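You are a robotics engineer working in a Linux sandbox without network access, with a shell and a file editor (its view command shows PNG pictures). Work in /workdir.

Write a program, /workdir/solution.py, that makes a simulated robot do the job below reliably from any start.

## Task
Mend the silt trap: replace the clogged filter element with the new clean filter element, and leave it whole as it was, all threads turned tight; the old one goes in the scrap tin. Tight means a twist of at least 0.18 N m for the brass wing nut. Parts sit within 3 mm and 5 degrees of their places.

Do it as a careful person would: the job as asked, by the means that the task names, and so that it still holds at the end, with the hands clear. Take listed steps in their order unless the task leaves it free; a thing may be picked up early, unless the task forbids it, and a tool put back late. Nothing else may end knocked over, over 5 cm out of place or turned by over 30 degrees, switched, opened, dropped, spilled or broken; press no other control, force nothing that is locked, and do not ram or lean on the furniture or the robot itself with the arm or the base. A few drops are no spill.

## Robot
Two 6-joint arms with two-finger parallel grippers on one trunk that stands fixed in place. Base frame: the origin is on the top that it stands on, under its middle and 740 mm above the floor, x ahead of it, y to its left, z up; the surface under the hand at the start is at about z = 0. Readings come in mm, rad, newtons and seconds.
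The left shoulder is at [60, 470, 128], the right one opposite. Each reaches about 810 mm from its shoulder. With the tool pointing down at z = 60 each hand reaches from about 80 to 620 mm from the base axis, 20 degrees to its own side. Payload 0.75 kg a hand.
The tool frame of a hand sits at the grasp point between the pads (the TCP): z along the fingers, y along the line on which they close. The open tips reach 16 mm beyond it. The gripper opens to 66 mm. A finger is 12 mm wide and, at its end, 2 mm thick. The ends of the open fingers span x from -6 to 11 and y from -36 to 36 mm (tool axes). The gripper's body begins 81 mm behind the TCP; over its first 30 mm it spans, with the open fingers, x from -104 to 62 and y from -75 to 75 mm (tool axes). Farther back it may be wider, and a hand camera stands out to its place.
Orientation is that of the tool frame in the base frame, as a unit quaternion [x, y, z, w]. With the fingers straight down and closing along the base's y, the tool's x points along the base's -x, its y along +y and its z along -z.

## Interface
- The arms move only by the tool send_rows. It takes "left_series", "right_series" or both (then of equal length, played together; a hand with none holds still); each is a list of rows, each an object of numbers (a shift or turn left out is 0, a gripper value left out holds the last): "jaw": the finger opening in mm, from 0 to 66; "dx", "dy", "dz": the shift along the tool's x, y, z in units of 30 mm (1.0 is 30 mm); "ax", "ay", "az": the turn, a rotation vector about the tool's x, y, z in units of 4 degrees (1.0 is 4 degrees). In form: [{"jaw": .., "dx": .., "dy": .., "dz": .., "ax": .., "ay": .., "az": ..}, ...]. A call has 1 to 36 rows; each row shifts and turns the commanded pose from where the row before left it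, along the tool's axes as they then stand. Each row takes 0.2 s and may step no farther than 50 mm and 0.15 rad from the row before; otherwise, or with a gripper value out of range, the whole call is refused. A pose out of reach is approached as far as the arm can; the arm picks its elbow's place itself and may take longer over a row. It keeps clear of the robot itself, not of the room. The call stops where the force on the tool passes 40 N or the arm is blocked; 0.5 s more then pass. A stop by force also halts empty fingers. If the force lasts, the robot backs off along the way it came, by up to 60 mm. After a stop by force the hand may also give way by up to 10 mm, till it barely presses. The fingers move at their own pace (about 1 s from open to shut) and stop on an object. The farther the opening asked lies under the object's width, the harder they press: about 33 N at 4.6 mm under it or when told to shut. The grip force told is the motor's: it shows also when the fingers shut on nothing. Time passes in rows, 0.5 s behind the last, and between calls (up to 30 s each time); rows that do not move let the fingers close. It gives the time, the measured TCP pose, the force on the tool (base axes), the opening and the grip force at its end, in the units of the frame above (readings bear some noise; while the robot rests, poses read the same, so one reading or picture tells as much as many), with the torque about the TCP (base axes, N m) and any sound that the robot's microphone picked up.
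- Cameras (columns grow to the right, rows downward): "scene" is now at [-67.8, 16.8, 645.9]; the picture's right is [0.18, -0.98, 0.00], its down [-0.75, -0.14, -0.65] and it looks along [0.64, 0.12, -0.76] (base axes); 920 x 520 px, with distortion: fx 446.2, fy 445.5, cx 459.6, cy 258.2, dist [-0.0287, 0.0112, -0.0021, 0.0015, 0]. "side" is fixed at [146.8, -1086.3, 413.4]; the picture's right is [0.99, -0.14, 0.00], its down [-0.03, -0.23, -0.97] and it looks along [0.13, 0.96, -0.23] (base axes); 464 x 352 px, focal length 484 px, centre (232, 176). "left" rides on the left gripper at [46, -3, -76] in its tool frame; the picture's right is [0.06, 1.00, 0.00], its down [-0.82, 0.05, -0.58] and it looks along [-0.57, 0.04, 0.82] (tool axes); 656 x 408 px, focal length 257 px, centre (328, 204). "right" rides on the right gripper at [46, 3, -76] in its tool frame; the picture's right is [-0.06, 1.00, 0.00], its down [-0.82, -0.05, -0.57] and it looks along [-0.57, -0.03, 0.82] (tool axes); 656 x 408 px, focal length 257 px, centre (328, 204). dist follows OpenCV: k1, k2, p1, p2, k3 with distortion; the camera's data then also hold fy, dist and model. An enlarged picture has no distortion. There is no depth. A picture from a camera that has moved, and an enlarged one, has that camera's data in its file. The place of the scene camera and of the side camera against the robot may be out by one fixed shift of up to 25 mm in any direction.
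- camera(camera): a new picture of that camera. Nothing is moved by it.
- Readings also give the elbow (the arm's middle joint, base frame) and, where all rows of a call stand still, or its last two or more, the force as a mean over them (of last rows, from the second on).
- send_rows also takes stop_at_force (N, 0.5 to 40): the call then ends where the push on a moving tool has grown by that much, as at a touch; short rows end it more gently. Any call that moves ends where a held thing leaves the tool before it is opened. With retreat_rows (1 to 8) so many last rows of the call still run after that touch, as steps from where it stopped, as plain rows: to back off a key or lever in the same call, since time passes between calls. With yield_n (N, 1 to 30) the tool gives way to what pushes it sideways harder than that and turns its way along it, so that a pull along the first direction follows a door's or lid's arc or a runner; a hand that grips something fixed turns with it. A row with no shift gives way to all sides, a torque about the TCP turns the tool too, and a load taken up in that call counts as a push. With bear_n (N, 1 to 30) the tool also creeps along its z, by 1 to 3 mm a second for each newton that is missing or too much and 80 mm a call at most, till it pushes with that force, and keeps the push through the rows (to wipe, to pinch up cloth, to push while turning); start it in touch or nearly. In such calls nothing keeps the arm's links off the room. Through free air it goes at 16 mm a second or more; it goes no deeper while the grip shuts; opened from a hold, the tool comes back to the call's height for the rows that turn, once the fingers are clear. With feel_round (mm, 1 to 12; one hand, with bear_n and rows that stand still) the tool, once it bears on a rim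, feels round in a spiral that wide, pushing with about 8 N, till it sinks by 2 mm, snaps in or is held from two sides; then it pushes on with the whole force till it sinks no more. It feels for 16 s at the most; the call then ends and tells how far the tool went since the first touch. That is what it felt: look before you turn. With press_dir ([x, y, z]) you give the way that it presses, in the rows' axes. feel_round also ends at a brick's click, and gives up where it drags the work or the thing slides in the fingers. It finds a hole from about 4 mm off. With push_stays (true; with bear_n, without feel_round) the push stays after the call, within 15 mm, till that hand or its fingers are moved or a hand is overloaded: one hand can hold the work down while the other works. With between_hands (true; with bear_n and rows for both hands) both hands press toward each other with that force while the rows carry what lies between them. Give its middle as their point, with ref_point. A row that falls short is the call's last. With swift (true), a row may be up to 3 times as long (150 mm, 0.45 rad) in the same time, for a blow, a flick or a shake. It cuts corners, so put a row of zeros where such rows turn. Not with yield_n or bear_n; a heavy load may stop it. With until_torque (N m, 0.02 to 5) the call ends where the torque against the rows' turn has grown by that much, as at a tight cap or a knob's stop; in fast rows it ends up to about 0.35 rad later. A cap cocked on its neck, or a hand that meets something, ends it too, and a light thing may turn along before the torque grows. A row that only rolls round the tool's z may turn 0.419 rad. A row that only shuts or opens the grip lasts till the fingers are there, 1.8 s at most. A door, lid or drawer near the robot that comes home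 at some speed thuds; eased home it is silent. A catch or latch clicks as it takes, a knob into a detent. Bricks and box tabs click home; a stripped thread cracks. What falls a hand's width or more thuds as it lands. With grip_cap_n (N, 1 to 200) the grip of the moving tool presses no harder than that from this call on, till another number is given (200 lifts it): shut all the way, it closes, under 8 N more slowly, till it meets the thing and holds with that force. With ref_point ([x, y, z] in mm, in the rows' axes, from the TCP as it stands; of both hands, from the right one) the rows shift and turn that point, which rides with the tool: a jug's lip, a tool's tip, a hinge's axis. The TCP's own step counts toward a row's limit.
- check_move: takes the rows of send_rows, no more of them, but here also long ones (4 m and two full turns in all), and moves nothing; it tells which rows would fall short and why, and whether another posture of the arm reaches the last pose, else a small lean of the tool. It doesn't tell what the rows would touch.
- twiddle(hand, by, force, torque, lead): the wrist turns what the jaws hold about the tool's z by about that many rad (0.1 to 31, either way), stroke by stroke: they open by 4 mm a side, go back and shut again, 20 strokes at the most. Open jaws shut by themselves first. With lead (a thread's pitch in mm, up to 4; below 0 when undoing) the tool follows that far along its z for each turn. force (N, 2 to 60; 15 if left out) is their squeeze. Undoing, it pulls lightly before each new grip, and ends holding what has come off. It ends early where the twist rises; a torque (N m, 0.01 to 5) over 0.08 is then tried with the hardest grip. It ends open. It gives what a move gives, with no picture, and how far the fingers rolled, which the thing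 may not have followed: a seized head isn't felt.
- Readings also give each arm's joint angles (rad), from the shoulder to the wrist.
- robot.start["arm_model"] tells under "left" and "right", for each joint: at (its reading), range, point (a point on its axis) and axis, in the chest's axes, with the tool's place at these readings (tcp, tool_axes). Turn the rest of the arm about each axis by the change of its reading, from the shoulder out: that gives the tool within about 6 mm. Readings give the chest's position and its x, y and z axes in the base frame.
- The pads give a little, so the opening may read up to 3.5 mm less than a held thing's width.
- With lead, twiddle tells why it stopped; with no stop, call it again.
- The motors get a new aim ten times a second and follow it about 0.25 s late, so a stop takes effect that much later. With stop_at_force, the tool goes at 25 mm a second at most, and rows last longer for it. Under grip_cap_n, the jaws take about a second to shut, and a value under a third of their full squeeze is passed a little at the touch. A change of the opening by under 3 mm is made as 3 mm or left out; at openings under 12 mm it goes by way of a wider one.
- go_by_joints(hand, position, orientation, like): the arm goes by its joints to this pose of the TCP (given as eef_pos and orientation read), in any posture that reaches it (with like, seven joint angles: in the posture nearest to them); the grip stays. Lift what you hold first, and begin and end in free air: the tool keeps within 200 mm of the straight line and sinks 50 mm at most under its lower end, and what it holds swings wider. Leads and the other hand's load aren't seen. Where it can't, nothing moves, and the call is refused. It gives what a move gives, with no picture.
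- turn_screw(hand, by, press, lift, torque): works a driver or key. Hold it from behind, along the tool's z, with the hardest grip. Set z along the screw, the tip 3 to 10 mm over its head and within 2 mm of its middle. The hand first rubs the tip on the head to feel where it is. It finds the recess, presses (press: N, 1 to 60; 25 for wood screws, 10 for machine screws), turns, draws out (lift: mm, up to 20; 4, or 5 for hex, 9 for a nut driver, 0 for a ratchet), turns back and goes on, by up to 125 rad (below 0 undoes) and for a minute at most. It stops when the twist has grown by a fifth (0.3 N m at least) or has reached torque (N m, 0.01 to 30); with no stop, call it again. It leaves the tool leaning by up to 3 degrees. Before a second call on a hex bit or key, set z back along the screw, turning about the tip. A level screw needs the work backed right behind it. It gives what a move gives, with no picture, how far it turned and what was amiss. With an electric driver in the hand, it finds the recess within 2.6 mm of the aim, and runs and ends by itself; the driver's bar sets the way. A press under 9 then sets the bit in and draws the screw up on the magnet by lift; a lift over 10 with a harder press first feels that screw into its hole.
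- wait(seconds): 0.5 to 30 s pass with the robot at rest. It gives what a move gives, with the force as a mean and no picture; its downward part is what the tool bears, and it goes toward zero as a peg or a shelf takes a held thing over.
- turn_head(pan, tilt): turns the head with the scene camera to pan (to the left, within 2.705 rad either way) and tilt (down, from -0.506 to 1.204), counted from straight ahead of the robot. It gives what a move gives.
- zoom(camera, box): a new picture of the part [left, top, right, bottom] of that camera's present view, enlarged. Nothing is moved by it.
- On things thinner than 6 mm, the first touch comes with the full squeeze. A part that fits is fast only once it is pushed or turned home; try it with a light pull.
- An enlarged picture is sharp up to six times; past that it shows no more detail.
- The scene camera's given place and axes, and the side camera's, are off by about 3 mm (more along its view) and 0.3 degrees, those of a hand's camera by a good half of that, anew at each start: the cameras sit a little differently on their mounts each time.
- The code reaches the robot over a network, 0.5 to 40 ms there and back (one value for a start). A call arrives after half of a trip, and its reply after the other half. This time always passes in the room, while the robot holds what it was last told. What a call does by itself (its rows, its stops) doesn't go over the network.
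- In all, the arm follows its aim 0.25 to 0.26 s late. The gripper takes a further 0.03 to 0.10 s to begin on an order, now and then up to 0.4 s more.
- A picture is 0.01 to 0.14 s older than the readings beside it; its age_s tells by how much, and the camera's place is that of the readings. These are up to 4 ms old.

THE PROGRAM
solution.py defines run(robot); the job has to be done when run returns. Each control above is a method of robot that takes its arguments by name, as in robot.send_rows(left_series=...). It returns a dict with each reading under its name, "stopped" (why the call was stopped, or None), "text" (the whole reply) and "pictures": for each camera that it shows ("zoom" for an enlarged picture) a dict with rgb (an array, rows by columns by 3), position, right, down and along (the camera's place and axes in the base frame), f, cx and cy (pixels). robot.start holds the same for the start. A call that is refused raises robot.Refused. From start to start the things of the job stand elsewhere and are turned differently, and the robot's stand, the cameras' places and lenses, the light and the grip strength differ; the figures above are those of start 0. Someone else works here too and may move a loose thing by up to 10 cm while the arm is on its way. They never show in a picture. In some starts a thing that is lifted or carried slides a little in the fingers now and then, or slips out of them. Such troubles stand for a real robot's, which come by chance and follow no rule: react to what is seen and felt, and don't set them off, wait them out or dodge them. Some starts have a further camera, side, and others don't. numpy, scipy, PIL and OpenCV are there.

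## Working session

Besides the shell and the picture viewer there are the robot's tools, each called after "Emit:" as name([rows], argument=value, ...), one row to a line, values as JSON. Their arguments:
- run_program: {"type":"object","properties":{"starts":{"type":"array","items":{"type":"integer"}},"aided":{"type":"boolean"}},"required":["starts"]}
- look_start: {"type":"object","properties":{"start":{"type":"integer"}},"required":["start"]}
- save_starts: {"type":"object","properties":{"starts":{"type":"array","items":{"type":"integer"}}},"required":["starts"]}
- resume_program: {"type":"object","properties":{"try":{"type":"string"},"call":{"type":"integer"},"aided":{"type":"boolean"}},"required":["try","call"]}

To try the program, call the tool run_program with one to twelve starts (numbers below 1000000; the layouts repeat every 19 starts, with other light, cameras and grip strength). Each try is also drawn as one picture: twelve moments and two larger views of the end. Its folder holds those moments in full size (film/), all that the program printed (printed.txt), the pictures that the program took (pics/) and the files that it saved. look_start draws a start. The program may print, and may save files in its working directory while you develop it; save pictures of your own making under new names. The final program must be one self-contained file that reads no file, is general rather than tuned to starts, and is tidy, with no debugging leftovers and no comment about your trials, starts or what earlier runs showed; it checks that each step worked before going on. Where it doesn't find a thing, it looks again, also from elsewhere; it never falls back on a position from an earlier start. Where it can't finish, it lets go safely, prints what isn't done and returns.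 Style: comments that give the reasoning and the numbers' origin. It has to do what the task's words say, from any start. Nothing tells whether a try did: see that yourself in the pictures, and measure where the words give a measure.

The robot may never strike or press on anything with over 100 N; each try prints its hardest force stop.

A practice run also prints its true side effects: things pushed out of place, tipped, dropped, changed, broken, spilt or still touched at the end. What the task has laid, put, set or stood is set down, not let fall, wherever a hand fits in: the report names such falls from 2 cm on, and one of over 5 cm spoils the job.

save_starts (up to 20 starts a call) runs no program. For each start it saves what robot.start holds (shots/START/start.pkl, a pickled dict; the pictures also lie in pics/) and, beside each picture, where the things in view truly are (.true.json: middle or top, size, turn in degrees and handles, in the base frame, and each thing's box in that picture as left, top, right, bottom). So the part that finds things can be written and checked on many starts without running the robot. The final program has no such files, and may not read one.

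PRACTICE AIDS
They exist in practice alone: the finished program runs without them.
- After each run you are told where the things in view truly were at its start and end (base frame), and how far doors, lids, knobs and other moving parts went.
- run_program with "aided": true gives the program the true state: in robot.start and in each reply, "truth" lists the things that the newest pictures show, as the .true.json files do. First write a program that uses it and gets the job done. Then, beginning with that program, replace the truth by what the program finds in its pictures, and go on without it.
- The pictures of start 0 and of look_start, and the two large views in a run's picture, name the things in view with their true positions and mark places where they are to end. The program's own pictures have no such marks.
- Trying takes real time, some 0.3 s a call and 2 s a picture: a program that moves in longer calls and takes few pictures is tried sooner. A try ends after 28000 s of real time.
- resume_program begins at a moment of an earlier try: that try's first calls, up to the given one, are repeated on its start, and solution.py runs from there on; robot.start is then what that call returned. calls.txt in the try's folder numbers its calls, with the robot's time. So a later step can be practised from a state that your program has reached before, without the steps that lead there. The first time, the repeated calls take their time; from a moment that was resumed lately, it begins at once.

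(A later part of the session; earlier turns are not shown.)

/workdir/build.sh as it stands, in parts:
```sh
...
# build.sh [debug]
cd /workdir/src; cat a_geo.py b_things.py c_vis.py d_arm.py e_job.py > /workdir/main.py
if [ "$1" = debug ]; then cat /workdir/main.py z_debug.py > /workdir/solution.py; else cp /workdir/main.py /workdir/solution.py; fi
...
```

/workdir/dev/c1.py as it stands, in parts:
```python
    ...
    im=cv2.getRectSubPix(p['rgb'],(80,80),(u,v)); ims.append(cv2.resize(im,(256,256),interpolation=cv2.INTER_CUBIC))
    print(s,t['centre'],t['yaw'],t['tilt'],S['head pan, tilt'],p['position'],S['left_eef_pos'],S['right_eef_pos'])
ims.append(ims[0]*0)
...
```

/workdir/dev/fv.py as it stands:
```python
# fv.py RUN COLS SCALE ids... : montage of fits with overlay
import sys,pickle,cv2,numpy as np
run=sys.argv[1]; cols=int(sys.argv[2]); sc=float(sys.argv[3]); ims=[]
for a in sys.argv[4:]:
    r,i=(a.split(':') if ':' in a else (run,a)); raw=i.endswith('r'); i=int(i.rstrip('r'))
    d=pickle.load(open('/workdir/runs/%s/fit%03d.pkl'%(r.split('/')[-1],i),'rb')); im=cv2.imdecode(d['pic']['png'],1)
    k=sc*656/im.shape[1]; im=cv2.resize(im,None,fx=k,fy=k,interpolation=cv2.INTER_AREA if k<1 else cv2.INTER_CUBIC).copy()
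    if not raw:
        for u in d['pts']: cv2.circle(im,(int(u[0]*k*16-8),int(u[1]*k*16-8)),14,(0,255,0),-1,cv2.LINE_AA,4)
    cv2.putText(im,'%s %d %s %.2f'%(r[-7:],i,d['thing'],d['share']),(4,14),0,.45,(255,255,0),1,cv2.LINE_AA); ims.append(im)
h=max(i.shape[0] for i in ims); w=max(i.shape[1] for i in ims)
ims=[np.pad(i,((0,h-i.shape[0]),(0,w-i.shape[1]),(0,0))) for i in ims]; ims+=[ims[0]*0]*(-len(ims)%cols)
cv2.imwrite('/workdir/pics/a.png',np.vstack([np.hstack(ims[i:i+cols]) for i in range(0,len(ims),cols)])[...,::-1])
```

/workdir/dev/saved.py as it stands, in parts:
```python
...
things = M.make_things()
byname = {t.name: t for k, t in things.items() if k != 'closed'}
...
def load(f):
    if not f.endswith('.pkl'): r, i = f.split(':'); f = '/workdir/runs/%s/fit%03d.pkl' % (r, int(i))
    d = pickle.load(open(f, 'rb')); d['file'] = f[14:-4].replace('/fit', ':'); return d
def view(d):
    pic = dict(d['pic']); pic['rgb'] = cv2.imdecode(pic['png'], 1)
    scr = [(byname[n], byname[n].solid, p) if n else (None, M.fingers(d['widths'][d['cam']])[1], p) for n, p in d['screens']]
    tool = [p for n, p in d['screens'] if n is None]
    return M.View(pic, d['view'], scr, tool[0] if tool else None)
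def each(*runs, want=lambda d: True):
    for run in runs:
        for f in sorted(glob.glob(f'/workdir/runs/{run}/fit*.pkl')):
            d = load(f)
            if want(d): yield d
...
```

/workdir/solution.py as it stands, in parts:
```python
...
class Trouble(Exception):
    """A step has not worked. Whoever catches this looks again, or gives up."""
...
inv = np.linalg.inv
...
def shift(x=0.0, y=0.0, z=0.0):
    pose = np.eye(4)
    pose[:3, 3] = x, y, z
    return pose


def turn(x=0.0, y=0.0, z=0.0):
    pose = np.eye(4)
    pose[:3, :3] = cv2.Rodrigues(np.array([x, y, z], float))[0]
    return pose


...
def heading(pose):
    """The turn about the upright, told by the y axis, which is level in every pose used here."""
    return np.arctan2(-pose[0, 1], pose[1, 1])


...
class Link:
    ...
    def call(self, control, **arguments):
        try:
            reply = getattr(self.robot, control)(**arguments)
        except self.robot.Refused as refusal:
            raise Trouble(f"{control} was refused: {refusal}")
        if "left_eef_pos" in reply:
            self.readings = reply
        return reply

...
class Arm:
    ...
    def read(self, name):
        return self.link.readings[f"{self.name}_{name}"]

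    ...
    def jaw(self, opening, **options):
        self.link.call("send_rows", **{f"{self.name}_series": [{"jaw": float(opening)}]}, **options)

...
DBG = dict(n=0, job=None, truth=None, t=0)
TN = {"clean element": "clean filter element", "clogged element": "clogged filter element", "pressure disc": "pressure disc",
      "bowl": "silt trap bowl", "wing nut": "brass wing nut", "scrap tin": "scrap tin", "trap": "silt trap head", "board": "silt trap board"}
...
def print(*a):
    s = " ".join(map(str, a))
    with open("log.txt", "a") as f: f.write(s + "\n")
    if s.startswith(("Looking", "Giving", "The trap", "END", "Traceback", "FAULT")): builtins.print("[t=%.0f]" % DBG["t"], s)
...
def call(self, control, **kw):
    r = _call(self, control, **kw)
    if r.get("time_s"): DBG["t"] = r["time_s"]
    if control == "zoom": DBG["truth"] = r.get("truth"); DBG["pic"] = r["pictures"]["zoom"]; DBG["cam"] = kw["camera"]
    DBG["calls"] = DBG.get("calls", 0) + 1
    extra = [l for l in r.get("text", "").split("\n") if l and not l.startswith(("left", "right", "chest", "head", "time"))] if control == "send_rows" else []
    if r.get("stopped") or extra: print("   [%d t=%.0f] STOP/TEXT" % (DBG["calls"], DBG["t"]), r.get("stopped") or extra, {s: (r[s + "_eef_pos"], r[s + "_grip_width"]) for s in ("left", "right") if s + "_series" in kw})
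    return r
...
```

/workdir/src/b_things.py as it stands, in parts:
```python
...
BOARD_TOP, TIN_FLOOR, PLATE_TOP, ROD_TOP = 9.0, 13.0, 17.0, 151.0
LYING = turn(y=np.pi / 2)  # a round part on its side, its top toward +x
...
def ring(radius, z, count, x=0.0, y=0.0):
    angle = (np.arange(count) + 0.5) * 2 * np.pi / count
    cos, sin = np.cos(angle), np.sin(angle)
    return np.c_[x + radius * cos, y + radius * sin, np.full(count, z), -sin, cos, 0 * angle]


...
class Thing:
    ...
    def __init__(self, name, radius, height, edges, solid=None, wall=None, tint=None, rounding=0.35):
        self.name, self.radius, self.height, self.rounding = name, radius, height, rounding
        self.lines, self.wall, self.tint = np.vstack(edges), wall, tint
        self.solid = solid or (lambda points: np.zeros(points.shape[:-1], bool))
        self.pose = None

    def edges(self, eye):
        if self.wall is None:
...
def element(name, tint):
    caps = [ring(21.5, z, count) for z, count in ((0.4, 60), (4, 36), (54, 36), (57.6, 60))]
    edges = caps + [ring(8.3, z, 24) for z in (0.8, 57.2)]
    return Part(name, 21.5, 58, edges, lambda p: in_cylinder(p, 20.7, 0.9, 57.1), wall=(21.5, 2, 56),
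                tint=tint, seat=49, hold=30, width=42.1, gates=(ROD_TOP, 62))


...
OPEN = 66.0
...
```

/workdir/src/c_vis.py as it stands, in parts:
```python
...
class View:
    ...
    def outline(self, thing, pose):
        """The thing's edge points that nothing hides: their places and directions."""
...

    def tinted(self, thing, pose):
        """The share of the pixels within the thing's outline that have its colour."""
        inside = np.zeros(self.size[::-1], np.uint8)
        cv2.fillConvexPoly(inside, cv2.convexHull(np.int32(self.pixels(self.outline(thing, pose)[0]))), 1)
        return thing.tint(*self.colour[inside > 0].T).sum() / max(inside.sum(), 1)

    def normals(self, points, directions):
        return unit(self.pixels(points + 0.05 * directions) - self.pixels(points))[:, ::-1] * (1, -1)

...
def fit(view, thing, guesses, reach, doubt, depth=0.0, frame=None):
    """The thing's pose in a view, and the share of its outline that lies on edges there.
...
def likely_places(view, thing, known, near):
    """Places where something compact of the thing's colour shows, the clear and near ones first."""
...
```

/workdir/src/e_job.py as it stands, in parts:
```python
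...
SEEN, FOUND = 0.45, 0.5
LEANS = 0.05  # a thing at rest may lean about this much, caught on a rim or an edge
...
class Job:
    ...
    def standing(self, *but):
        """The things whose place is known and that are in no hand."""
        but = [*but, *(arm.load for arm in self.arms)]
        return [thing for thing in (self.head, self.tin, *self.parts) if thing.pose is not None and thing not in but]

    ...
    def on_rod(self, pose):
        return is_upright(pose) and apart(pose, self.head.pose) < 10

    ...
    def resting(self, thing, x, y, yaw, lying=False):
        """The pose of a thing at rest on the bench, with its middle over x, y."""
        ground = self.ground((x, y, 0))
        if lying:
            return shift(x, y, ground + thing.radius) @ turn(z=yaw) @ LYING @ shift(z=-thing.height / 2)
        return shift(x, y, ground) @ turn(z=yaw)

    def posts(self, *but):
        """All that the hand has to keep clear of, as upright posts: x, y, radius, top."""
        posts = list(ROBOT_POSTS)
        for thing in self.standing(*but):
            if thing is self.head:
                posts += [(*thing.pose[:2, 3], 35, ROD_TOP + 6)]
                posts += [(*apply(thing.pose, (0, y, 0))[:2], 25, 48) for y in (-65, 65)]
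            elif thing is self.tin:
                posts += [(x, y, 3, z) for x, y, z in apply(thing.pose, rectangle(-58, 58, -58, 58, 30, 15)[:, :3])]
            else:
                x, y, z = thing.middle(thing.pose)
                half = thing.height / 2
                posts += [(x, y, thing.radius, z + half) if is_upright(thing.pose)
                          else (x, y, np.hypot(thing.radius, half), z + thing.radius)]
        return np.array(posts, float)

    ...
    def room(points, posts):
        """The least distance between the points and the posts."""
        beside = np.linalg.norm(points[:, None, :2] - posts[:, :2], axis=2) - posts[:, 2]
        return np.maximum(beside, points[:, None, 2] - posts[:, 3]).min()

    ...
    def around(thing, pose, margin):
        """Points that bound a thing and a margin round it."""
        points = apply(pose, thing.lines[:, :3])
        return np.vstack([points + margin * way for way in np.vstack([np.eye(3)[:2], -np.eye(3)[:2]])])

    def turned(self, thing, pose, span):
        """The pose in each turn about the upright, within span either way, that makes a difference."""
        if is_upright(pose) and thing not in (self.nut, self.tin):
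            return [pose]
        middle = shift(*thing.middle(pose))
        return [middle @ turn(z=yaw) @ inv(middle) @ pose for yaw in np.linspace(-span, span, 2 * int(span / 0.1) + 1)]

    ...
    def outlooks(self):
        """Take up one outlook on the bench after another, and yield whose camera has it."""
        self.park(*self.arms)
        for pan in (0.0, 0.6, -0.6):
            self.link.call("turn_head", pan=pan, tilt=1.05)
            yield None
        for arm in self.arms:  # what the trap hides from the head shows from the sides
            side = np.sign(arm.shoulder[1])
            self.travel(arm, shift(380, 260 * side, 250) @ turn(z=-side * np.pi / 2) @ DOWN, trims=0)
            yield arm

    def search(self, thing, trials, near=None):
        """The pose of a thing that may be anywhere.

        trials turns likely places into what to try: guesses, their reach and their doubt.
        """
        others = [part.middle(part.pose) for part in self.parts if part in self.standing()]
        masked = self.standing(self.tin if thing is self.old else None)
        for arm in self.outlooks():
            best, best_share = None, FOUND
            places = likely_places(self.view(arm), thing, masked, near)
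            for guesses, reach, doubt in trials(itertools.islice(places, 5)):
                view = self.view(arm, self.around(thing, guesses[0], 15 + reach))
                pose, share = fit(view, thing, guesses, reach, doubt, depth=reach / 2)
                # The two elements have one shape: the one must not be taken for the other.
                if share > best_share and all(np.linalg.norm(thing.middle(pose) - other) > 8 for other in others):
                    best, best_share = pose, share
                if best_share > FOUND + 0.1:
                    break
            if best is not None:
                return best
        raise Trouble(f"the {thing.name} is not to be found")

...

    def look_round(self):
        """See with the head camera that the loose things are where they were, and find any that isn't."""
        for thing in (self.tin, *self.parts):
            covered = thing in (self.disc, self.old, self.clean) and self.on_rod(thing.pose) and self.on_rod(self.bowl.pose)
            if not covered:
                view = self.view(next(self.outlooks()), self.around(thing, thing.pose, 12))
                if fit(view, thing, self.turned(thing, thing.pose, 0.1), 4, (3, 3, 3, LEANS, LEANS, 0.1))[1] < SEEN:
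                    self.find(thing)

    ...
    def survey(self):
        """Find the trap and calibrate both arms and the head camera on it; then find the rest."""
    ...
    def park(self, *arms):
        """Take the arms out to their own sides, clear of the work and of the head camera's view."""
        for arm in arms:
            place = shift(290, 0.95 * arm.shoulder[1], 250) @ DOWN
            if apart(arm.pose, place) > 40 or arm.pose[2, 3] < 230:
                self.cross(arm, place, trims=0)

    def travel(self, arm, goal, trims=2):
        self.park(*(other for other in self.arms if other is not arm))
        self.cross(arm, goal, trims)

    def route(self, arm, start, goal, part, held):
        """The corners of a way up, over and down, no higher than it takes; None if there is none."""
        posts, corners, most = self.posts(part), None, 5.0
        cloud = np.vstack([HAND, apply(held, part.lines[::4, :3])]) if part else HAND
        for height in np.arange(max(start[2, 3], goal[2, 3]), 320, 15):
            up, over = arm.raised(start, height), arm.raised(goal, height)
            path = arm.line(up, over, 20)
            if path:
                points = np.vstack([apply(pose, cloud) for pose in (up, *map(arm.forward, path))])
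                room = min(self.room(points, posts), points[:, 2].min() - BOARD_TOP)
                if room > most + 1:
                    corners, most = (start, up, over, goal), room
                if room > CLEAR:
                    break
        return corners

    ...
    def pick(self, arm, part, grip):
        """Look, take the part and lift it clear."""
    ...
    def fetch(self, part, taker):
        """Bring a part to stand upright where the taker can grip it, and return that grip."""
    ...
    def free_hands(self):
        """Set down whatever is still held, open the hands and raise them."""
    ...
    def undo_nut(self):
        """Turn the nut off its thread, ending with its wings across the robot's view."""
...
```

```bash
cd /workdir; cat > /tmp/e4.py <<'EOF'
from dev.ed import sub
s = open('/workdir/src/c_vis.py').read()
a = s.index("    def tinted(self"); b = s.index("    def normals(self")
open('/workdir/src/c_vis.py', 'w').write(s[:a] + s[b:])

s = open('/workdir/src/e_job.py').read()
a = s.index("    def search(self"); b = s.index("    def look_round(self):")
s = s[:a] + '''    def is_possible(self, thing, pose):
        """Whether the thing can be there: nothing else is, not even the other element."""
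        middle = thing.middle(pose)
        if self.head.pose is not None and self.on_rod(pose):
            return all(np.linalg.norm(middle - other.middle(other.pose)) > 8 for other in self.standing(self.head))
        return self.room(middle[None], self.posts()) > 0.7 * thing.half_width

    def search(self, thing, trials, near=None):
        """The pose of a thing that may be anywhere.

        trials turns likely places into what to try: guesses, their reach and their doubt.
        """
        masked = self.standing(None if thing in (self.nut, self.disc) else self.tin)
        for arm in self.outlooks():
            best, best_share = None, FOUND
            places = likely_places(self.view(arm), thing, masked, near)
            for guesses, reach, doubt in trials(itertools.islice(places, 5)):
                view = self.view(arm, self.around(thing, guesses[0], 15 + reach))
                pose, share = fit(view, thing, guesses, reach, doubt, depth=reach / 2)
                if share > best_share and self.is_possible(thing, pose):
                    best, best_share = pose, share
                if best_share > FOUND + 0.1:
                    break
            if best is not None:
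                return best
        raise Trouble(f"the {thing.name} is not to be found")

    def find(self, thing):
        """Find a loose thing: back on the rod, near its last place or anywhere, upright or lying."""
        def trials(places):
            if last is not None and thing is not self.tin:
                top = shift(z=thing.height)  # it hangs from the rod by its top
                leans = [np.eye(4), *(top @ turn(*lean) @ inv(top) for lean in ring(1.3 * LEANS, 0, 6)[:, :3])]
                poses = [self.head.pose @ shift(z=z) for z in np.arange(thing.seat, ROD_TOP, 3)]
                poses = [turned @ lean for pose in poses for turned in self.turned(thing, pose, np.pi / 2)
                         for lean in (leans if thing is self.bowl else leans[:1])]
                yield poses, 3, (2, 2, 10, LEANS, LEANS, 0.2)
                places = itertools.chain([thing.middle(last)[:2]], places)
            for x, y in places:
                poses = self.turned(thing, self.resting(thing, x, y, 0), np.pi / (4 if thing is self.tin else 2))
                if thing is not self.tin:
                    # An element looks the same from both ends. Its top is taken to point as it did
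                    # before, or the way it has toppled.
                    way = (-1, 0) if last is None else 100 * last[:2, 2] + (x, y) - last[:2, 3]
                    lying = self.resting(thing, x, y, np.arctan2(way[1], way[0]), lying=True)
                    poses += self.turned(thing, lying, np.pi / 2 if thing in (self.old, self.clean) else np.pi)
                yield poses, 30, (50, 50, 1, 0.005, 0.005, 0.2)

        last, thing.pose = thing.pose, None
        try:
            thing.pose = self.search(thing, trials, near=None if last is None else thing.middle(last))
        except Trouble:
            thing.pose = last
            raise

''' + s[b:]
open('/workdir/src/e_job.py', 'w').write(s)
sub('b_things.py', """        self.pose = None

    def edges""", """        self.half_width = self.lines[:, 0].max()  # along x: the height of its axis when it lies
        self.pose = None

    def edges""")
sub('e_job.py', "shift(x, y, ground + thing.radius) @ turn(z=yaw) @ LYING", "shift(x, y, ground + thing.half_width) @ turn(z=yaw) @ LYING")
sub('e_job.py', "np.hypot(thing.radius, half), z + thing.radius)]", "np.hypot(thing.radius, half), z + thing.half_width)]")
# --- route / fits hysteresis, roomy grips
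sub('e_job.py', "posts, corners, most = self.posts(part), None, 5.0", "posts, corners, most = self.posts(part), None, 0.0")
EOF
python3 - < /tmp/e4.py; ./build.sh debug; cat > dev/x_drop.py <<'EOF'


# ======== experiment: how do dropped parts land?
def run(robot):
    rng = np.random.default_rng(int(abs(robot.start["left_eef_pos"][0]) * 1000 + abs(robot.start["right_eef_pos"][1]) * 10))
    job = Job(robot)
    try:
        job.survey(); job.undo_nut(); arm = job.fitter
        for part in (job.nut, job.bowl, job.disc, job.old):
            job.pick(arm, part, job.fetch(part, arm))
            side = np.sign(arm.shoulder[1])
            for _ in range(200):
                x, y = rng.uniform(120, 330), job.head.pose[1, 3] + side * rng.uniform(-20, 300)
                if job.room(np.array([[x, y, 0.0]]), job.posts(part)) > (15 if part in (job.nut, job.disc) else 45) and abs(y) < 330: break
            height = rng.uniform(90, 175)
            job.travel(arm, shift(x, y, height) @ turn(z=-heading(inv(arm.held))) @ inv(arm.held), trims=0)
            arm.jaw(OPEN); job.link.call("wait", seconds=2)
            job.free_hands()
            job.park(*job.arms); job.link.call("turn_head", pan=0.0, tilt=1.05)
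            job.view(None)
            tr = [t for t in DBG["truth"] or [] if t["name"] == TN.get(part.name) and "centre" in t]
            print("FAULT", part.name, "from", round(x), round(y), round(height), "->", [(t["centre"], t["yaw"], t["tilt"]) for t in tr])
            try:
                job.find(part); print("FAULT   found", part.middle(part.pose).round(), part.pose[:3, 2].round(2), "fit", DBG["n"])
            except Trouble as t:
                print("FAULT   ", t, "fit", DBG["n"])
                part.pose = shift(*tr[0]["centre"]) @ shift(z=-part.height / 2) if tr else None
    except Exception: print(traceback.format_exc())
EOF
cat dev/x_drop.py >> solution.py
```

```text
(no output)
```

Emit:
run_program(starts=[0,1,2,4,6,7], aided=true)

```text
start 0: the program ran to its end; ended at 528 s after 274 calls; force stops 0; side effects: sf clogged was dropped, not set down; picture: runs/023_start0/film.png
truly, at the start (base frame, mm): clean filter element middle [197.0, 343.0, 38.0], turned -175.0 degrees; silt trap bowl middle [285.0, 30.0, 90.0], turned -90.0 degrees; brass wing nut middle [285.0, 30.0, 141.0], turned -90.0 degrees; scrap tin top [320.0, -160.0, 13.0], turned -90.0 degrees; silt trap head middle [285.0, 30.0, 80.0], turned -90.0 degrees; scrap tin middle [320.0, -160.0, 24.0], turned -90.0 degrees; silt trap board middle [340.0, 50.0, 5.0], turned -90.0 degrees; silt trap leaflet middle [680.0, 80.0, 133.0], turned -85.0 degrees
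truly, at the end (base frame, mm): clean filter element middle [197.0, 343.0, 38.0], turned -175.0 degrees; pressure disc middle [146.0, 126.0, 7.0], turned -90.0 degrees; silt trap bowl middle [247.0, 185.0, 50.0], turned -90.0 degrees; brass wing nut middle [125.0, 295.0, 10.0], turned 90.0 degrees; clogged filter element middle [107.0, 224.0, 22.0], turned -90.0 degrees; scrap tin top [320.0, -160.0, 13.0], turned -90.0 degrees; jar of marmalade middle [610.0, -450.0, 170.0], turned 170.0 degrees; scrap tin middle [320.0, -160.0, 24.0], turned -90.0 degrees; uncapped honey frame middle [600.0, -695.0, 220.0], turned 0.0 degrees; jar of rosella jam middle [710.0, -450.0, 170.0], turned 170.0 degrees
[t=354] FAULT wing nut from 126 294 117 -> [([125.0, 295.0, 10.0], 90.0, 0)]
[t=355] FAULT   found [126. 293.  10.] [0. 0. 1.] fit 36
[t=413] FAULT bowl from 248 183 97 -> [([247.0, 185.0, 50.0], -90.0, 0)]
[t=414] FAULT   found [248. 183.  50.] [-0. -0.  1.] fit 40
[t=470] FAULT pressure disc from 145 123 137 -> [([146.0, 126.0, 7.0], -90.0, 0)]
[t=471] FAULT   found [147. 124.   6.] [-0. -0.  1.] fit 44
[t=523] FAULT clogged element from 172 222 118 -> [([107.0, 224.0, 22.0], -90.0, 90)]
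[t=524] FAULT   found [108. 223.  21.] [-1. -0. -0.] fit 49

start 1: the program ran to its end; ended at 667 s after 321 calls; force stops 0; side effects: sf clogged on the floor; sf clogged was dropped, not set down; picture: runs/023_start1/film.png
truly, at the start (base frame, mm): clean filter element middle [250.0, 259.0, 38.0], turned 78.0 degrees; silt trap bowl middle [285.0, 30.0, 90.0], turned -90.0 degrees; brass wing nut middle [285.0, 30.0, 141.0], turned -90.0 degrees; scrap tin top [320.0, -160.0, 13.0], turned -90.0 degrees; silt trap head middle [285.0, 30.0, 80.0], turned -90.0 degrees; scrap tin middle [320.0, -160.0, 24.0], turned -90.0 degrees; silt trap board middle [340.0, 50.0, 5.0], turned -90.0 degrees; silt trap leaflet middle [686.0, 95.0, 133.0], turned -92.0 degrees
truly, at the end (base frame, mm): clean filter element middle [250.0, 259.0, 38.0], turned 78.0 degrees; pressure disc middle [140.0, 19.0, 7.0], turned -90.0 degrees; silt trap bowl middle [132.0, 253.0, 41.0], turned -89.0 degrees; brass wing nut middle [320.0, 110.0, 25.0], turned -97.0 degrees; scrap tin top [320.0, -160.0, 13.0], turned -90.0 degrees; scrap tin middle [320.0, -160.0, 24.0], turned -90.0 degrees; jar of marmalade middle [610.0, -450.0, 170.0], turned 170.0 degrees; silt trap head middle [285.0, 30.0, 80.0], turned -90.0 degrees; jar of rosella jam middle [710.0, -450.0, 170.0], turned 170.0 degrees; silt trap board middle [340.0, 50.0, 5.0], turned -90.0 degrees
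[t=353] FAULT wing nut from 303 160 160 -> [([320.0, 110.0, 25.0], -97.0, 90)]
[t=354] FAULT   found [327. 110.  17.] [ 0.96 -0.26 -0.  ] fit 41
[t=446] FAULT bowl from 134 245 163 -> [([133.0, 248.0, 41.0], -90.0, 0)]
[t=447] FAULT   found [135. 247.  41.] [ 0. -0.  1.] fit 45
[t=502] FAULT pressure disc from 140 16 105 -> [([140.0, 19.0, 7.0], -90.0, 0)]
[t=503] FAULT   found [141.  18.   6.] [-0.  0.  1.] fit 49
[t=556] FAULT clogged element from 166 143 92 -> []
[t=655] FAULT    the clogged element is not to be found fit 86

start 2: the program ran to its end; ended at 510 s after 264 calls; force stops 0; side effects: sf clogged was dropped, not set down; picture: runs/023_start2/film.png
truly, at the start (base frame, mm): clean filter element middle [221.0, 195.0, 38.0], turned -140.0 degrees; silt trap bowl middle [285.0, -70.0, 90.0], turned -90.0 degrees; brass wing nut middle [285.0, -70.0, 141.0], turned -90.0 degrees; scrap tin top [320.0, -260.0, 13.0], turned -90.0 degrees; silt trap head middle [285.0, -70.0, 80.0], turned -90.0 degrees; scrap tin middle [320.0, -260.0, 24.0], turned -90.0 degrees; silt trap board middle [340.0, -50.0, 5.0], turned -90.0 degrees; silt trap leaflet middle [687.0, -23.0, 133.0], turned -94.0 degrees
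truly, at the end (base frame, mm): clean filter element middle [221.0, 195.0, 38.0], turned -140.0 degrees; pressure disc middle [333.0, -228.0, 20.0], turned -90.0 degrees; silt trap bowl middle [131.0, -89.0, 41.0], turned -90.0 degrees; brass wing nut middle [163.0, -223.0, 10.0], turned 93.0 degrees; clogged filter element middle [142.0, -270.0, 22.0], turned -165.0 degrees; scrap tin top [320.0, -260.0, 13.0], turned -90.0 degrees; scrap tin middle [320.0, -260.0, 24.0], turned -90.0 degrees; jar of marmalade middle [610.0, -550.0, 170.0], turned 170.0 degrees; jar of rosella jam middle [710.0, -550.0, 170.0], turned 170.0 degrees; silt trap head middle [285.0, -70.0, 80.0], turned -90.0 degrees
[t=336] FAULT wing nut from 160 -224 129 -> [([163.0, -223.0, 10.0], 93.0, 0)]
[t=338] FAULT   found [ 162. -226.   10.] [ 0. -0.  1.] fit 35
[t=395] FAULT bowl from 130 -90 132 -> [([131.0, -89.0, 41.0], -90.0, 0)]
[t=396] FAULT   found [129. -93.  41.] [-0.  0.  1.] fit 39
[t=453] FAULT pressure disc from 328 -233 164 -> [([333.0, -228.0, 20.0], -90.0, 0)]
[t=454] FAULT   found [ 332. -231.   19.] [ 0. -0.  1.] fit 44
[t=505] FAULT clogged element from 150 -323 104 -> [([142.0, -270.0, 22.0], -165.0, 90)]
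[t=506] FAULT   found [ 141. -273.   21.] [-0.26  0.97 -0.  ] fit 49

start 4: the program ran to its end; ended at 513 s after 263 calls; force stops 0; side effects: sf clogged was dropped, not set down; picture: runs/023_start4/film.png
truly, at the start (base frame, mm): clean filter element middle [214.0, 206.0, 38.0], turned 66.0 degrees; silt trap bowl middle [285.0, -70.0, 90.0], turned -90.0 degrees; brass wing nut middle [285.0, -70.0, 141.0], turned -90.0 degrees; scrap tin top [320.0, -260.0, 13.0], turned -90.0 degrees; scrap tin middle [320.0, -260.0, 24.0], turned -90.0 degrees; silt trap head middle [285.0, -70.0, 80.0], turned -90.0 degrees; silt trap board middle [340.0, -50.0, 5.0], turned -90.0 degrees
truly, at the end (base frame, mm): clean filter element middle [214.0, 206.0, 38.0], turned 66.0 degrees; pressure disc middle [172.0, -309.0, 7.0], turned -91.0 degrees; silt trap bowl middle [-50.0, -257.0, 29.0], turned -59.0 degrees; brass wing nut middle [133.0, -298.0, 10.0], turned 89.0 degrees; clogged filter element middle [149.0, -171.0, 29.0], turned -92.0 degrees; scrap tin top [320.0, -260.0, 13.0], turned -90.0 degrees; scrap tin middle [320.0, -260.0, 24.0], turned -90.0 degrees; jar of marmalade middle [610.0, -550.0, 170.0], turned 170.0 degrees; silt trap head middle [285.0, -70.0, 80.0], turned -90.0 degrees; jar of rosella jam middle [710.0, -550.0, 170.0], turned 170.0 degrees
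[t=336] FAULT wing nut from 133 -297 121 -> [([133.0, -298.0, 10.0], 89.0, 0)]
[t=337] FAULT   found [ 132. -295.   10.] [ 0. -0.  1.] fit 35
[t=395] FAULT bowl from 133 -146 118 -> [([-50.0, -257.0, 29.0], -59.0, 89)]
[t=396] FAULT   found [ -51. -252.   29.] [ 0.86  0.52 -0.  ] fit 40
[t=455] FAULT pressure disc from 172 -309 115 -> [([172.0, -309.0, 7.0], -91.0, 0)]
[t=456] FAULT   found [ 171. -306.    6.] [-0.  0.  1.] fit 44
[t=508] FAULT clogged element from 156 -210 166 -> [([149.0, -171.0, 29.0], -92.0, 0)]
[t=509] FAULT   found [ 149. -167.   29.] [ 0. -0.  1.] fit 49

start 6: the program ran to its end; ended at 679 s after 303 calls; force stops 0; side effects: sf clogged was dropped, not set down; picture: runs/023_start6/film.png
truly, at the start (base frame, mm): clean filter element middle [193.0, 202.0, 38.0], turned -170.0 degrees; silt trap bowl middle [285.0, -70.0, 90.0], turned -90.0 degrees; brass wing nut middle [285.0, -70.0, 141.0], turned -90.0 degrees; scrap tin top [320.0, -260.0, 13.0], turned -90.0 degrees; scrap tin middle [320.0, -260.0, 24.0], turned -90.0 degrees; silt trap head middle [285.0, -70.0, 80.0], turned -90.0 degrees; silt trap board middle [340.0, -50.0, 5.0], turned -90.0 degrees; jar of marmalade middle [610.0, -550.0, 170.0], turned 170.0 degrees; silt trap leaflet middle [677.0, -11.0, 133.0], turned -98.0 degrees
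truly, at the end (base frame, mm): clean filter element middle [193.0, 202.0, 38.0], turned -170.0 degrees; pressure disc middle [170.0, -307.0, 7.0], turned -94.0 degrees; silt trap bowl middle [103.0, -244.0, 29.0], turned -163.0 degrees; brass wing nut middle [50.0, -235.0, 8.0], turned 101.0 degrees; clogged filter element middle [-33.0, -264.0, 22.0], turned 54.0 degrees; scrap tin top [320.0, -260.0, 13.0], turned -90.0 degrees; scrap tin middle [320.0, -260.0, 24.0], turned -90.0 degrees; jar of marmalade middle [610.0, -550.0, 170.0], turned 170.0 degrees; silt trap head middle [285.0, -70.0, 80.0], turned -90.0 degrees; jar of rosella jam middle [710.0, -550.0, 170.0], turned 170.0 degrees
[t=335] FAULT wing nut from 187 -232 132 -> [([50.0, -235.0, 8.0], 101.0, 90)]
[t=488] FAULT   found [ 229. -308.   19.] [-0. -0.  1.] fit 58
[t=554] FAULT bowl from 136 -307 153 -> [([101.0, -229.0, 29.0], -157.0, 90)]
[t=555] FAULT   found [ 105. -233.   29.] [ 0.39 -0.92 -0.  ] fit 63
[t=609] FAULT pressure disc from 188 -308 111 -> [([170.0, -307.0, 7.0], -94.0, 180)]
[t=610] FAULT   found [ 172. -308.    6.] [ 0. -0.  1.] fit 67
[t=665] FAULT clogged element from 121 -110 166 -> [([-33.0, -264.0, 22.0], 54.0, 90)]
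[t=666] FAULT   found [ -31. -265.   22.] [-0.81  0.58  0.  ] fit 75

start 7: the program ran to its end; ended at 556 s after 278 calls; force stops 0; side effects: sf clogged was dropped, not set down; picture: runs/023_start7/film.png
truly, at the start (base frame, mm): clean filter element middle [361.0, 347.0, 38.0], turned 97.0 degrees; silt trap bowl middle [285.0, 30.0, 90.0], turned -90.0 degrees; brass wing nut middle [285.0, 30.0, 141.0], turned -90.0 degrees; scrap tin top [320.0, -160.0, 13.0], turned -90.0 degrees; silt trap head middle [285.0, 30.0, 80.0], turned -90.0 degrees; scrap tin middle [320.0, -160.0, 24.0], turned -90.0 degrees; silt trap board middle [340.0, 50.0, 5.0], turned -90.0 degrees
truly, at the end (base frame, mm): clean filter element middle [361.0, 347.0, 38.0], turned 97.0 degrees; pressure disc middle [145.0, 333.0, 7.0], turned -86.0 degrees; silt trap bowl middle [93.0, 24.0, 29.0], turned -90.0 degrees; brass wing nut middle [196.0, 282.0, 19.0], turned 90.0 degrees; clogged filter element middle [102.0, 177.0, 22.0], turned -51.0 degrees; scrap tin top [320.0, -160.0, 13.0], turned -90.0 degrees; jar of marmalade middle [610.0, -450.0, 170.0], turned 170.0 degrees; scrap tin middle [320.0, -160.0, 24.0], turned -90.0 degrees; uncapped honey frame middle [600.0, -695.0, 220.0], turned 0.0 degrees; jar of rosella jam middle [710.0, -450.0, 170.0], turned 170.0 degrees
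[t=364] FAULT wing nut from 202 283 156 -> [([196.0, 282.0, 19.0], 90.0, 0)]
[t=365] FAULT   found [204. 283.  19.] [0. 0. 1.] fit 40
[t=424] FAULT bowl from 182 12 109 -> [([93.0, 24.0, 29.0], -90.0, 90)]
[t=425] FAULT   found [105.  24.  29.] [1.   0.02 0.  ] fit 47
[t=498] FAULT pressure disc from 154 328 137 -> [([145.0, 333.0, 7.0], -86.0, 0)]
[t=500] FAULT   found [153. 334.   6.] [-0. -0.  1.] fit 51
[t=554] FAULT clogged element from 138 201 145 -> [([102.0, 177.0, 22.0], -51.0, 90)]
[t=556] FAULT   found [111. 178.  21.] [0.78 0.63 0.  ] fit 55
```

```bash
cd /workdir; grep "fit 0[3-5]" runs/023_start6/log.txt | grep "wing nut" | cut -c1-170 | tail -26; python3 dev/fv.py 023_start6 3 0.7 67r 023_start0:44r 58 023_start1:41 023_start1:41r 63
```

```text
  fit 033 [154 t=312] right wing nut f698 0.88 mid [288.5 -70.9 172.4] up [0.01, 0.001, 1.0] yaw -2.6 moved [ 0.9 -0.1 -0. ] 1.7s | err [ 3.5 -1.9 -0.6] tyaw 88.0 ttilt 0
  fit 034 [170 t=336] scene wing nut f2594 0.31 mid [287.4 -70.2 156.5] up [0.002, 0.003, 1.0] yaw -100.7 moved [ 0.1  0.3 15.5] 1.6s | err [237.4 164.8 148.5] tyaw 101.0
  fit 035 [171 t=336] scene wing nut f2441 0.18 mid [ 188.4 -264.7   10. ] up [0.0, 0.0, 1.0] yaw -4.1 moved [  1.2 -32.8   0. ] 8.8s | err [138.4 -29.7   2. ] tyaw 101.0
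  fit 036 [172 t=336] scene wing nut f2579 0.15 mid [ 260.9 -152.5   17.4] up [0.313, 0.95, -0.0] yaw 71.7 moved [24.9 19.5 -1.6] 9.9s | err [210.9  82.5   9.4] tyaw 101.
  fit 037 [173 t=336] scene wing nut f1953 0.30 mid [  50.2 -234.1    8.4] up [0.973, 0.229, -0.0] yaw 13.3 moved [ 2.2 -2.1 -1.6] 6.0s | err [0.2 0.9 0.4] tyaw 101.0 tti
  fit 038 [174 t=336] scene wing nut f2567 0.19 mid [ 267.9 -288.9   17.4] up [-1.0, 0.002, -0.0] yaw 179.9 moved [31.9 23.1 -1.6] 8.1s | err [217.9 -53.9   9.4] tyaw 101
  fit 039 [175 t=336] scene wing nut f2574 0.13 mid [ 281.3 -309.2   17.4] up [0.999, 0.039, 0.0] yaw 2.2 moved [ 1.3 34.8 -1.6] 7.4s | err [231.3 -74.2   9.4] tyaw 101.0
  fit 040 [176 t=336] scene wing nut f2502 0.22 mid [ 184.9 -395.2   19. ] up [-0.0, 0.0, 1.0] yaw 4.7 moved [-31.1  12.8   0. ] 7.6s | err [ 134.9 -160.2   11. ] tyaw 10
  fit 041 [179 t=387] scene wing nut f2562 0.23 mid [287.3 -71.3 155.3] up [0.004, 0.004, 1.0] yaw -107.0 moved [ 0.1 -0.8 14.3] 1.2s | err [237.3 163.7 147.3] tyaw 101.0
  fit 042 [180 t=387] scene wing nut f2113 0.14 mid [ 188.  -238.3   10. ] up [0.0, 0.0, 1.0] yaw 5.3 moved [ 0.8 -6.4  0. ] 6.5s | err [138.   -3.3   2. ] tyaw 101.0 tti
  fit 043 [181 t=387] scene wing nut f2384 0.19 mid [ 235.4 -129.2   17.4] up [0.95, 0.311, -0.0] yaw 18.1 moved [ 3.4 30.8 -1.6] 7.5s | err [185.4 105.8   9.4] tyaw 101.
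  fit 044 [182 t=387] scene wing nut f2528 0.24 mid [ 312.6 -136.4   17.4] up [-0.149, -0.989, -0.0] yaw -98.6 moved [12.6 31.6 -1.6] 5.0s | err [262.6  98.6   9.4] tyaw 
  fit 045 [183 t=387] scene wing nut f2147 0.29 mid [ 267.1 -300.7   19. ] up [0.0, 0.0, 1.0] yaw 6.8 moved [-8.9 35.3 -0. ] 4.2s | err [217.1 -65.7  11. ] tyaw 101.0 tti
  fit 046 [184 t=387] scene wing nut f2540 0.34 mid [ 326.7 -128.3   17.4] up [-0.374, -0.927, 0.0] yaw -112.0 moved [-25.3  27.7  -1.6] 7.9s | err [276.7 106.7   9.4] ty
  fit 047 [185 t=387] scene wing nut f2292 0.29 mid [ 265.7 -241.    19. ] up [-0.0, 0.0, 1.0] yaw -0.0 moved [ 25.7 -29.    0. ] 7.0s | err [215.7  -6.   11. ] tyaw 101.
  fit 048 [188 t=429] scene wing nut f2579 0.28 mid [287.6 -69.9 158.7] up [0.002, 0.002, 1.0] yaw -95.4 moved [ 0.3  0.6 17.7] 1.4s | err [237.6 165.1 150.7] tyaw 101.0 
  fit 049 [189 t=429] scene wing nut f2594 0.17 mid [ 188.9 -268.6   10. ] up [-0.0, 0.0, 1.0] yaw -5.0 moved [  1.8 -36.7   0. ] 9.1s | err [138.9 -33.6   2. ] tyaw 101.
  fit 050 [190 t=429] scene wing nut f2589 0.24 mid [ 261.4 -152.3   17.4] up [0.354, 0.935, 0.0] yaw 69.3 moved [25.4 19.7 -1.6] 9.6s | err [211.4  82.7   9.4] tyaw 101.
  fit 051 [191 t=429] scene wing nut f2596 0.25 mid [ 266.6 -298.6   19. ] up [-0.0, -0.0, 1.0] yaw 11.0 moved [30.6 13.4  0. ] 8.1s | err [216.6 -63.6  11. ] tyaw 101.0 
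  fit 052 [192 t=429] scene wing nut f2574 0.31 mid [  52.2 -236.3    8.4] up [0.988, 0.152, 0.0] yaw 8.8 moved [ 0.2 -0.3 -1.6] 10.4s | err [ 2.2 -1.3  0.4] tyaw 101.0 t
  fit 053 [193 t=429] scene wing nut f2591 0.18 mid [ 194.2 -400.5   17.4] up [0.987, -0.159, -0.0] yaw -9.2 moved [-25.8   3.5  -1.6] 7.6s | err [ 144.2 -165.5    9.4] t
  fit 054 [194 t=429] scene wing nut f2591 0.11 mid [ 278.2 -314.1   17.4] up [0.54, 0.842, -0.0] yaw 57.3 moved [ 2.2 33.9 -1.6] 7.5s | err [228.2 -79.1   9.4] tyaw 101.
  fit 055 [198 t=488] left wing nut f1542 0.33 mid [286.7 -70.3 146.1] up [-0.001, 0.006, 1.0] yaw 171.9 moved [-0.6  0.2  5.1] 1.2s | err [236.7 164.7 138.1] tyaw 101.0 
  fit 056 [199 t=488] left wing nut f1541 0.42 mid [ 221.8 -175.6   10. ] up [-0.0, 0.0, 1.0] yaw -18.3 moved [34.7 56.3 -0. ] 3.9s | err [171.8  59.4   2. ] tyaw 101.0 t
  fit 057 [200 t=488] left wing nut f1541 0.55 mid [ 227.5 -314.    19. ] up [-0.0, 0.0, 1.0] yaw -14.1 moved [ 3.5 30.  -0. ] 3.4s | err [177.5 -79.   11. ] tyaw 101.0 t
  fit 058 [201 t=488] left wing nut f1541 0.68 mid [ 229. -308.   19.] up [-0.0, -0.0, 1.0] yaw -14.7 moved [  9. -16.  -0.] 1.1s | err [179. -73.  11.] tyaw 101.0 ttilt 
```

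View /workdir/pics/a.png

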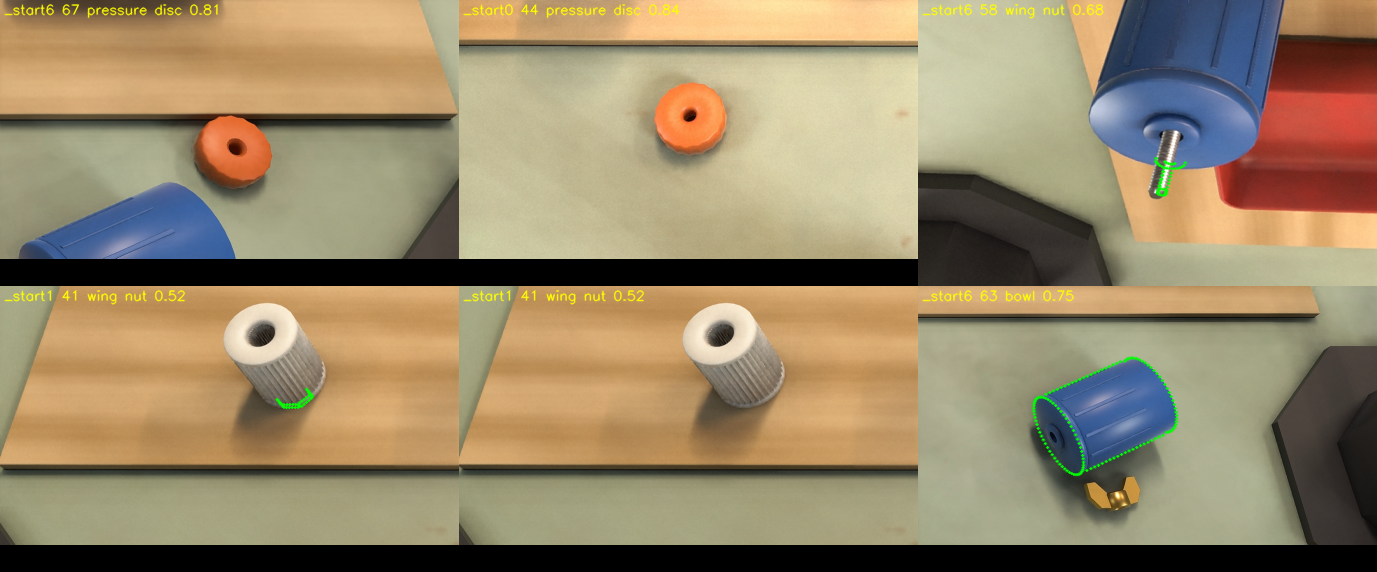

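```bash
cd /workdir; cat > dev/vis2.py <<'EOF'
from saved import *
import collections
res = collections.defaultdict(list)
for d in each('022_*', '023_*', want=lambda d: d['share'] > 0.45 and d['thing'] not in ('fingers',)):
    v = view(d); thing = byname[d['thing']]
    if d['thing'] == 'trap' and d['nlines'] == len(things['closed'].lines): thing = things['closed']
    n = len(v.outline(thing, d['pose'])[0]); v.screens = []; m = len(v.outline(thing, d['pose'])[0])
    res[d['thing'], d['cam'] == 'scene', d['frame'] is None].append((round(n / m, 2), d['file']))
for k in sorted(res): print(k, len(res[k]), sorted(res[k])[:4])
EOF
cd dev; timeout 500 python3 vis2.py; cat > nutl.py <<'EOF'
from saved import *
import time
nut = byname['wing nut']
for wall in (None, (8.3, 1, 11)):
  nut.wall = wall
  for f in ('023_start6:37', '023_start6:52', '023_start6:63'):
    d = load(f); v = view(d); t = [t for t in d['truth'] if t['name'] == 'brass wing nut'][0]
    x, y = t['centre'][:2]
    for rolls in ((0,), (-0.25, 0, 0.25), (-0.25, 0.25)):
        gs = [M.shift(x, y, 8.45) @ M.turn(z=yaw) @ M.LYING @ M.turn(z=r) @ M.shift(z=-10) for yaw in np.arange(-3.1, 3.1, 0.1) for r in rolls]
        t0 = time.time(); pose, share = M.fit(v, nut, gs, 8, (50, 50, 1, 0.05, 0.05, 0.2), 4)
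        print(wall, f, rolls, round(share, 2), nut.middle(pose), 'up', pose[:3, 2], 'wing', pose[:3, 1], round(time.time() - t0, 1))
EOF
timeout 300 python3 nutl.py
```

```text
None 023_start6:37 (0,) 0.28 [  50.77 -234.37    8.45] up [ 0.97  0.22 -0.  ] wing [-0.22  0.97  0.  ] 0.4
None 023_start6:37 (-0.25, 0, 0.25) 0.6 [  52.16 -236.28    8.44] up [0.98 0.19 0.01] wing [-0.18  0.95  0.27] 0.7
None 023_start6:37 (-0.25, 0.25) 0.6 [  52.16 -236.28    8.44] up [0.98 0.19 0.01] wing [-0.18  0.95  0.27] 0.5
None 023_start6:52 (0,) 0.33 [  51.68 -237.45    8.45] up [ 1.    0.07 -0.  ] wing [-0.07  1.   -0.  ] 0.5
None 023_start6:52 (-0.25, 0, 0.25) 0.64 [  52.25 -235.72    8.43] up [0.98 0.21 0.  ] wing [-0.2   0.94  0.28] 0.9
None 023_start6:52 (-0.25, 0.25) 0.64 [  52.25 -235.72    8.43] up [0.98 0.21 0.  ] wing [-0.2   0.94  0.28] 0.6
None 023_start6:63 (0,) 0.27 [  51.66 -236.58    8.44] up [0.99 0.17 0.01] wing [-0.17  0.99  0.01] 0.4
None 023_start6:63 (-0.25, 0, 0.25) 0.6 [  52.08 -236.37    8.43] up [0.98 0.19 0.  ] wing [-0.18  0.95  0.27] 0.7
None 023_start6:63 (-0.25, 0.25) 0.6 [  52.08 -236.37    8.43] up [0.98 0.19 0.  ] wing [-0.18  0.95  0.27] 0.4
(8.3, 1, 11) 023_start6:37 (0,) 0.29 [  50.22 -234.03    8.45] up [ 0.97  0.23 -0.  ] wing [-0.23  0.97  0.  ] 0.4
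(8.3, 1, 11) 023_start6:37 (-0.25, 0, 0.25) 0.6 [  52.17 -236.31    8.44] up [0.98 0.19 0.  ] wing [-0.18  0.95  0.27] 0.8
(8.3, 1, 11) 023_start6:37 (-0.25, 0.25) 0.6 [  52.17 -236.31    8.44] up [0.98 0.19 0.  ] wing [-0.18  0.95  0.27] 0.5
(8.3, 1, 11) 023_start6:52 (0,) 0.34 [  52.24 -236.17    8.44] up [0.99 0.15 0.  ] wing [-0.15  0.99  0.  ] 0.5
(8.3, 1, 11) 023_start6:52 (-0.25, 0, 0.25) 0.67 [  52.27 -235.74    8.43] up [0.98 0.2  0.  ] wing [-0.2   0.94  0.27] 0.9
(8.3, 1, 11) 023_start6:52 (-0.25, 0.25) 0.67 [  52.27 -235.74    8.43] up [0.98 0.2  0.  ] wing [-0.2   0.94  0.27] 0.6
(8.3, 1, 11) 023_start6:63 (0,) 0.3 [  51.64 -236.67    8.44] up [0.99 0.17 0.01] wing [-0.17  0.99  0.01] 0.4
(8.3, 1, 11) 023_start6:63 (-0.25, 0, 0.25) 0.59 [  52.09 -236.37    8.43] up [0.98 0.19 0.  ] wing [-0.18  0.95  0.27] 0.7
(8.3, 1, 11) 023_start6:63 (-0.25, 0.25) 0.59 [  52.09 -236.37    8.43] up [0.98 0.19 0.  ] wing [-0.18  0.95  0.27] 0.5Traceback (most recent call last):
  File "/workdir/dev/vis2.py", line 5, in <module>
    v = view(d); thing = byname[d['thing']]
  File "/workdir/dev/saved.py", line 14, in view
    scr = [(byname[n], byname[n].solid, p) if n else (None, M.fingers(d['widths'][d['cam']])[1], p) for n, p in d['screens']]
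            ~~~~~~^^^
KeyError: 'fingers'
```

```bash
cd /workdir/dev; sed -i "s/scr = \[(byname\[n\], byname\[n\].solid, p) if n else/scr = [(byname[n], byname[n].solid, p) if n and n != 'fingers' else/; s/tool = \[p for n, p in d\['screens'\] if n is None\]/tool = [p for n, p in d['screens'] if n in (None, 'fingers')]/" saved.py; timeout 550 python3 vis2.py
```

```text
('board', True, True) 16 [(1.0, '022_start15:014'), (1.0, '022_start17:014'), (1.0, '022_start18:014'), (1.0, '022_start19:014')]
('bowl', False, False) 56 [(0.96, '022_start15:072'), (0.96, '022_start15:074'), (0.96, '022_start15:076'), (0.97, '022_start15:042')]
('bowl', False, True) 44 [(0.47, '022_start18:074'), (0.49, '022_start18:072'), (0.77, '022_start17:080'), (0.77, '022_start21:073')]
('bowl', True, True) 20 [(0.56, '022_start20:102'), (0.58, '022_start17:104'), (0.59, '022_start21:104'), (0.59, '022_start22:104')]
('clean element', False, False) 43 [(0.85, '022_start21:057'), (0.86, '022_start19:058'), (0.86, '022_start22:066'), (0.86, '022_start3:066')]
('clean element', False, True) 36 [(0.7, '022_start20:066'), (0.71, '022_start21:059'), (0.72, '022_start15:064'), (0.72, '022_start17:064')]
('clean element', True, True) 21 [(1.0, '022_start15:016'), (1.0, '022_start17:016'), (1.0, '022_start17:019'), (1.0, '022_start18:016')]
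('clogged element', False, False) 36 [(0.92, '022_start17:050'), (0.92, '022_start17:051'), (0.92, '022_start17:054'), (0.92, '022_start17:056')]
('clogged element', False, True) 38 [(0.67, '023_start1:085'), (0.7, '022_start3:053'), (0.71, '022_start20:051'), (0.71, '022_start22:053')]
('clogged element', True, True) 16 [(0.75, '023_start1:061'), (1.0, '022_start15:102'), (1.0, '022_start17:105'), (1.0, '022_start19:097')]
('pressure disc', False, False) 41 [(0.9, '022_start17:067'), (0.91, '022_start17:069'), (0.92, '022_start3:070'), (0.93, '022_start21:046')]
('pressure disc', False, True) 41 [(0.82, '022_start21:064'), (0.84, '022_start8:065'), (0.86, '022_start17:045'), (0.86, '023_start7:048')]
('pressure disc', True, True) 7 [(0.93, '022_start2:058'), (1.0, '023_start0:044'), (1.0, '023_start1:049'), (1.0, '023_start2:044')]
('scrap tin', False, True) 9 [(0.27, '022_start3:059'), (0.27, '022_start8:051'), (0.28, '022_start15:055'), (0.29, '022_start20:057')]
('scrap tin', True, True) 29 [(1.0, '022_start15:015'), (1.0, '022_start15:099'), (1.0, '022_start17:015'), (1.0, '022_start17:102')]
('trap', False, False) 58 [(0.69, '022_start17:063'), (0.69, '022_start19:059'), (0.69, '022_start20:065'), (0.69, '022_start21:058')]
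('trap', False, True) 96 [(0.95, '022_start18:007'), (0.95, '023_start6:007'), (0.96, '022_start3:007'), (0.97, '022_start18:011')]
('trap', True, True) 16 [(1.0, '022_start15:001'), (1.0, '022_start17:001'), (1.0, '022_start18:001'), (1.0, '022_start19:001')]
('wing nut', False, False) 43 [(0.86, '022_start3:042'), (0.86, '022_start3:043'), (0.86, '022_start8:039'), (0.86, '023_start4:033')]
('wing nut', False, True) 411 [(0.37, '023_start6:058'), (0.56, '023_start6:057'), (0.91, '022_start17:022'), (0.91, '022_start17:023')]
('wing nut', True, True) 19 [(0.27, '023_start1:041'), (0.77, '023_start1:037'), (0.91, '022_start3:104'), (0.92, '022_start22:103')]
```

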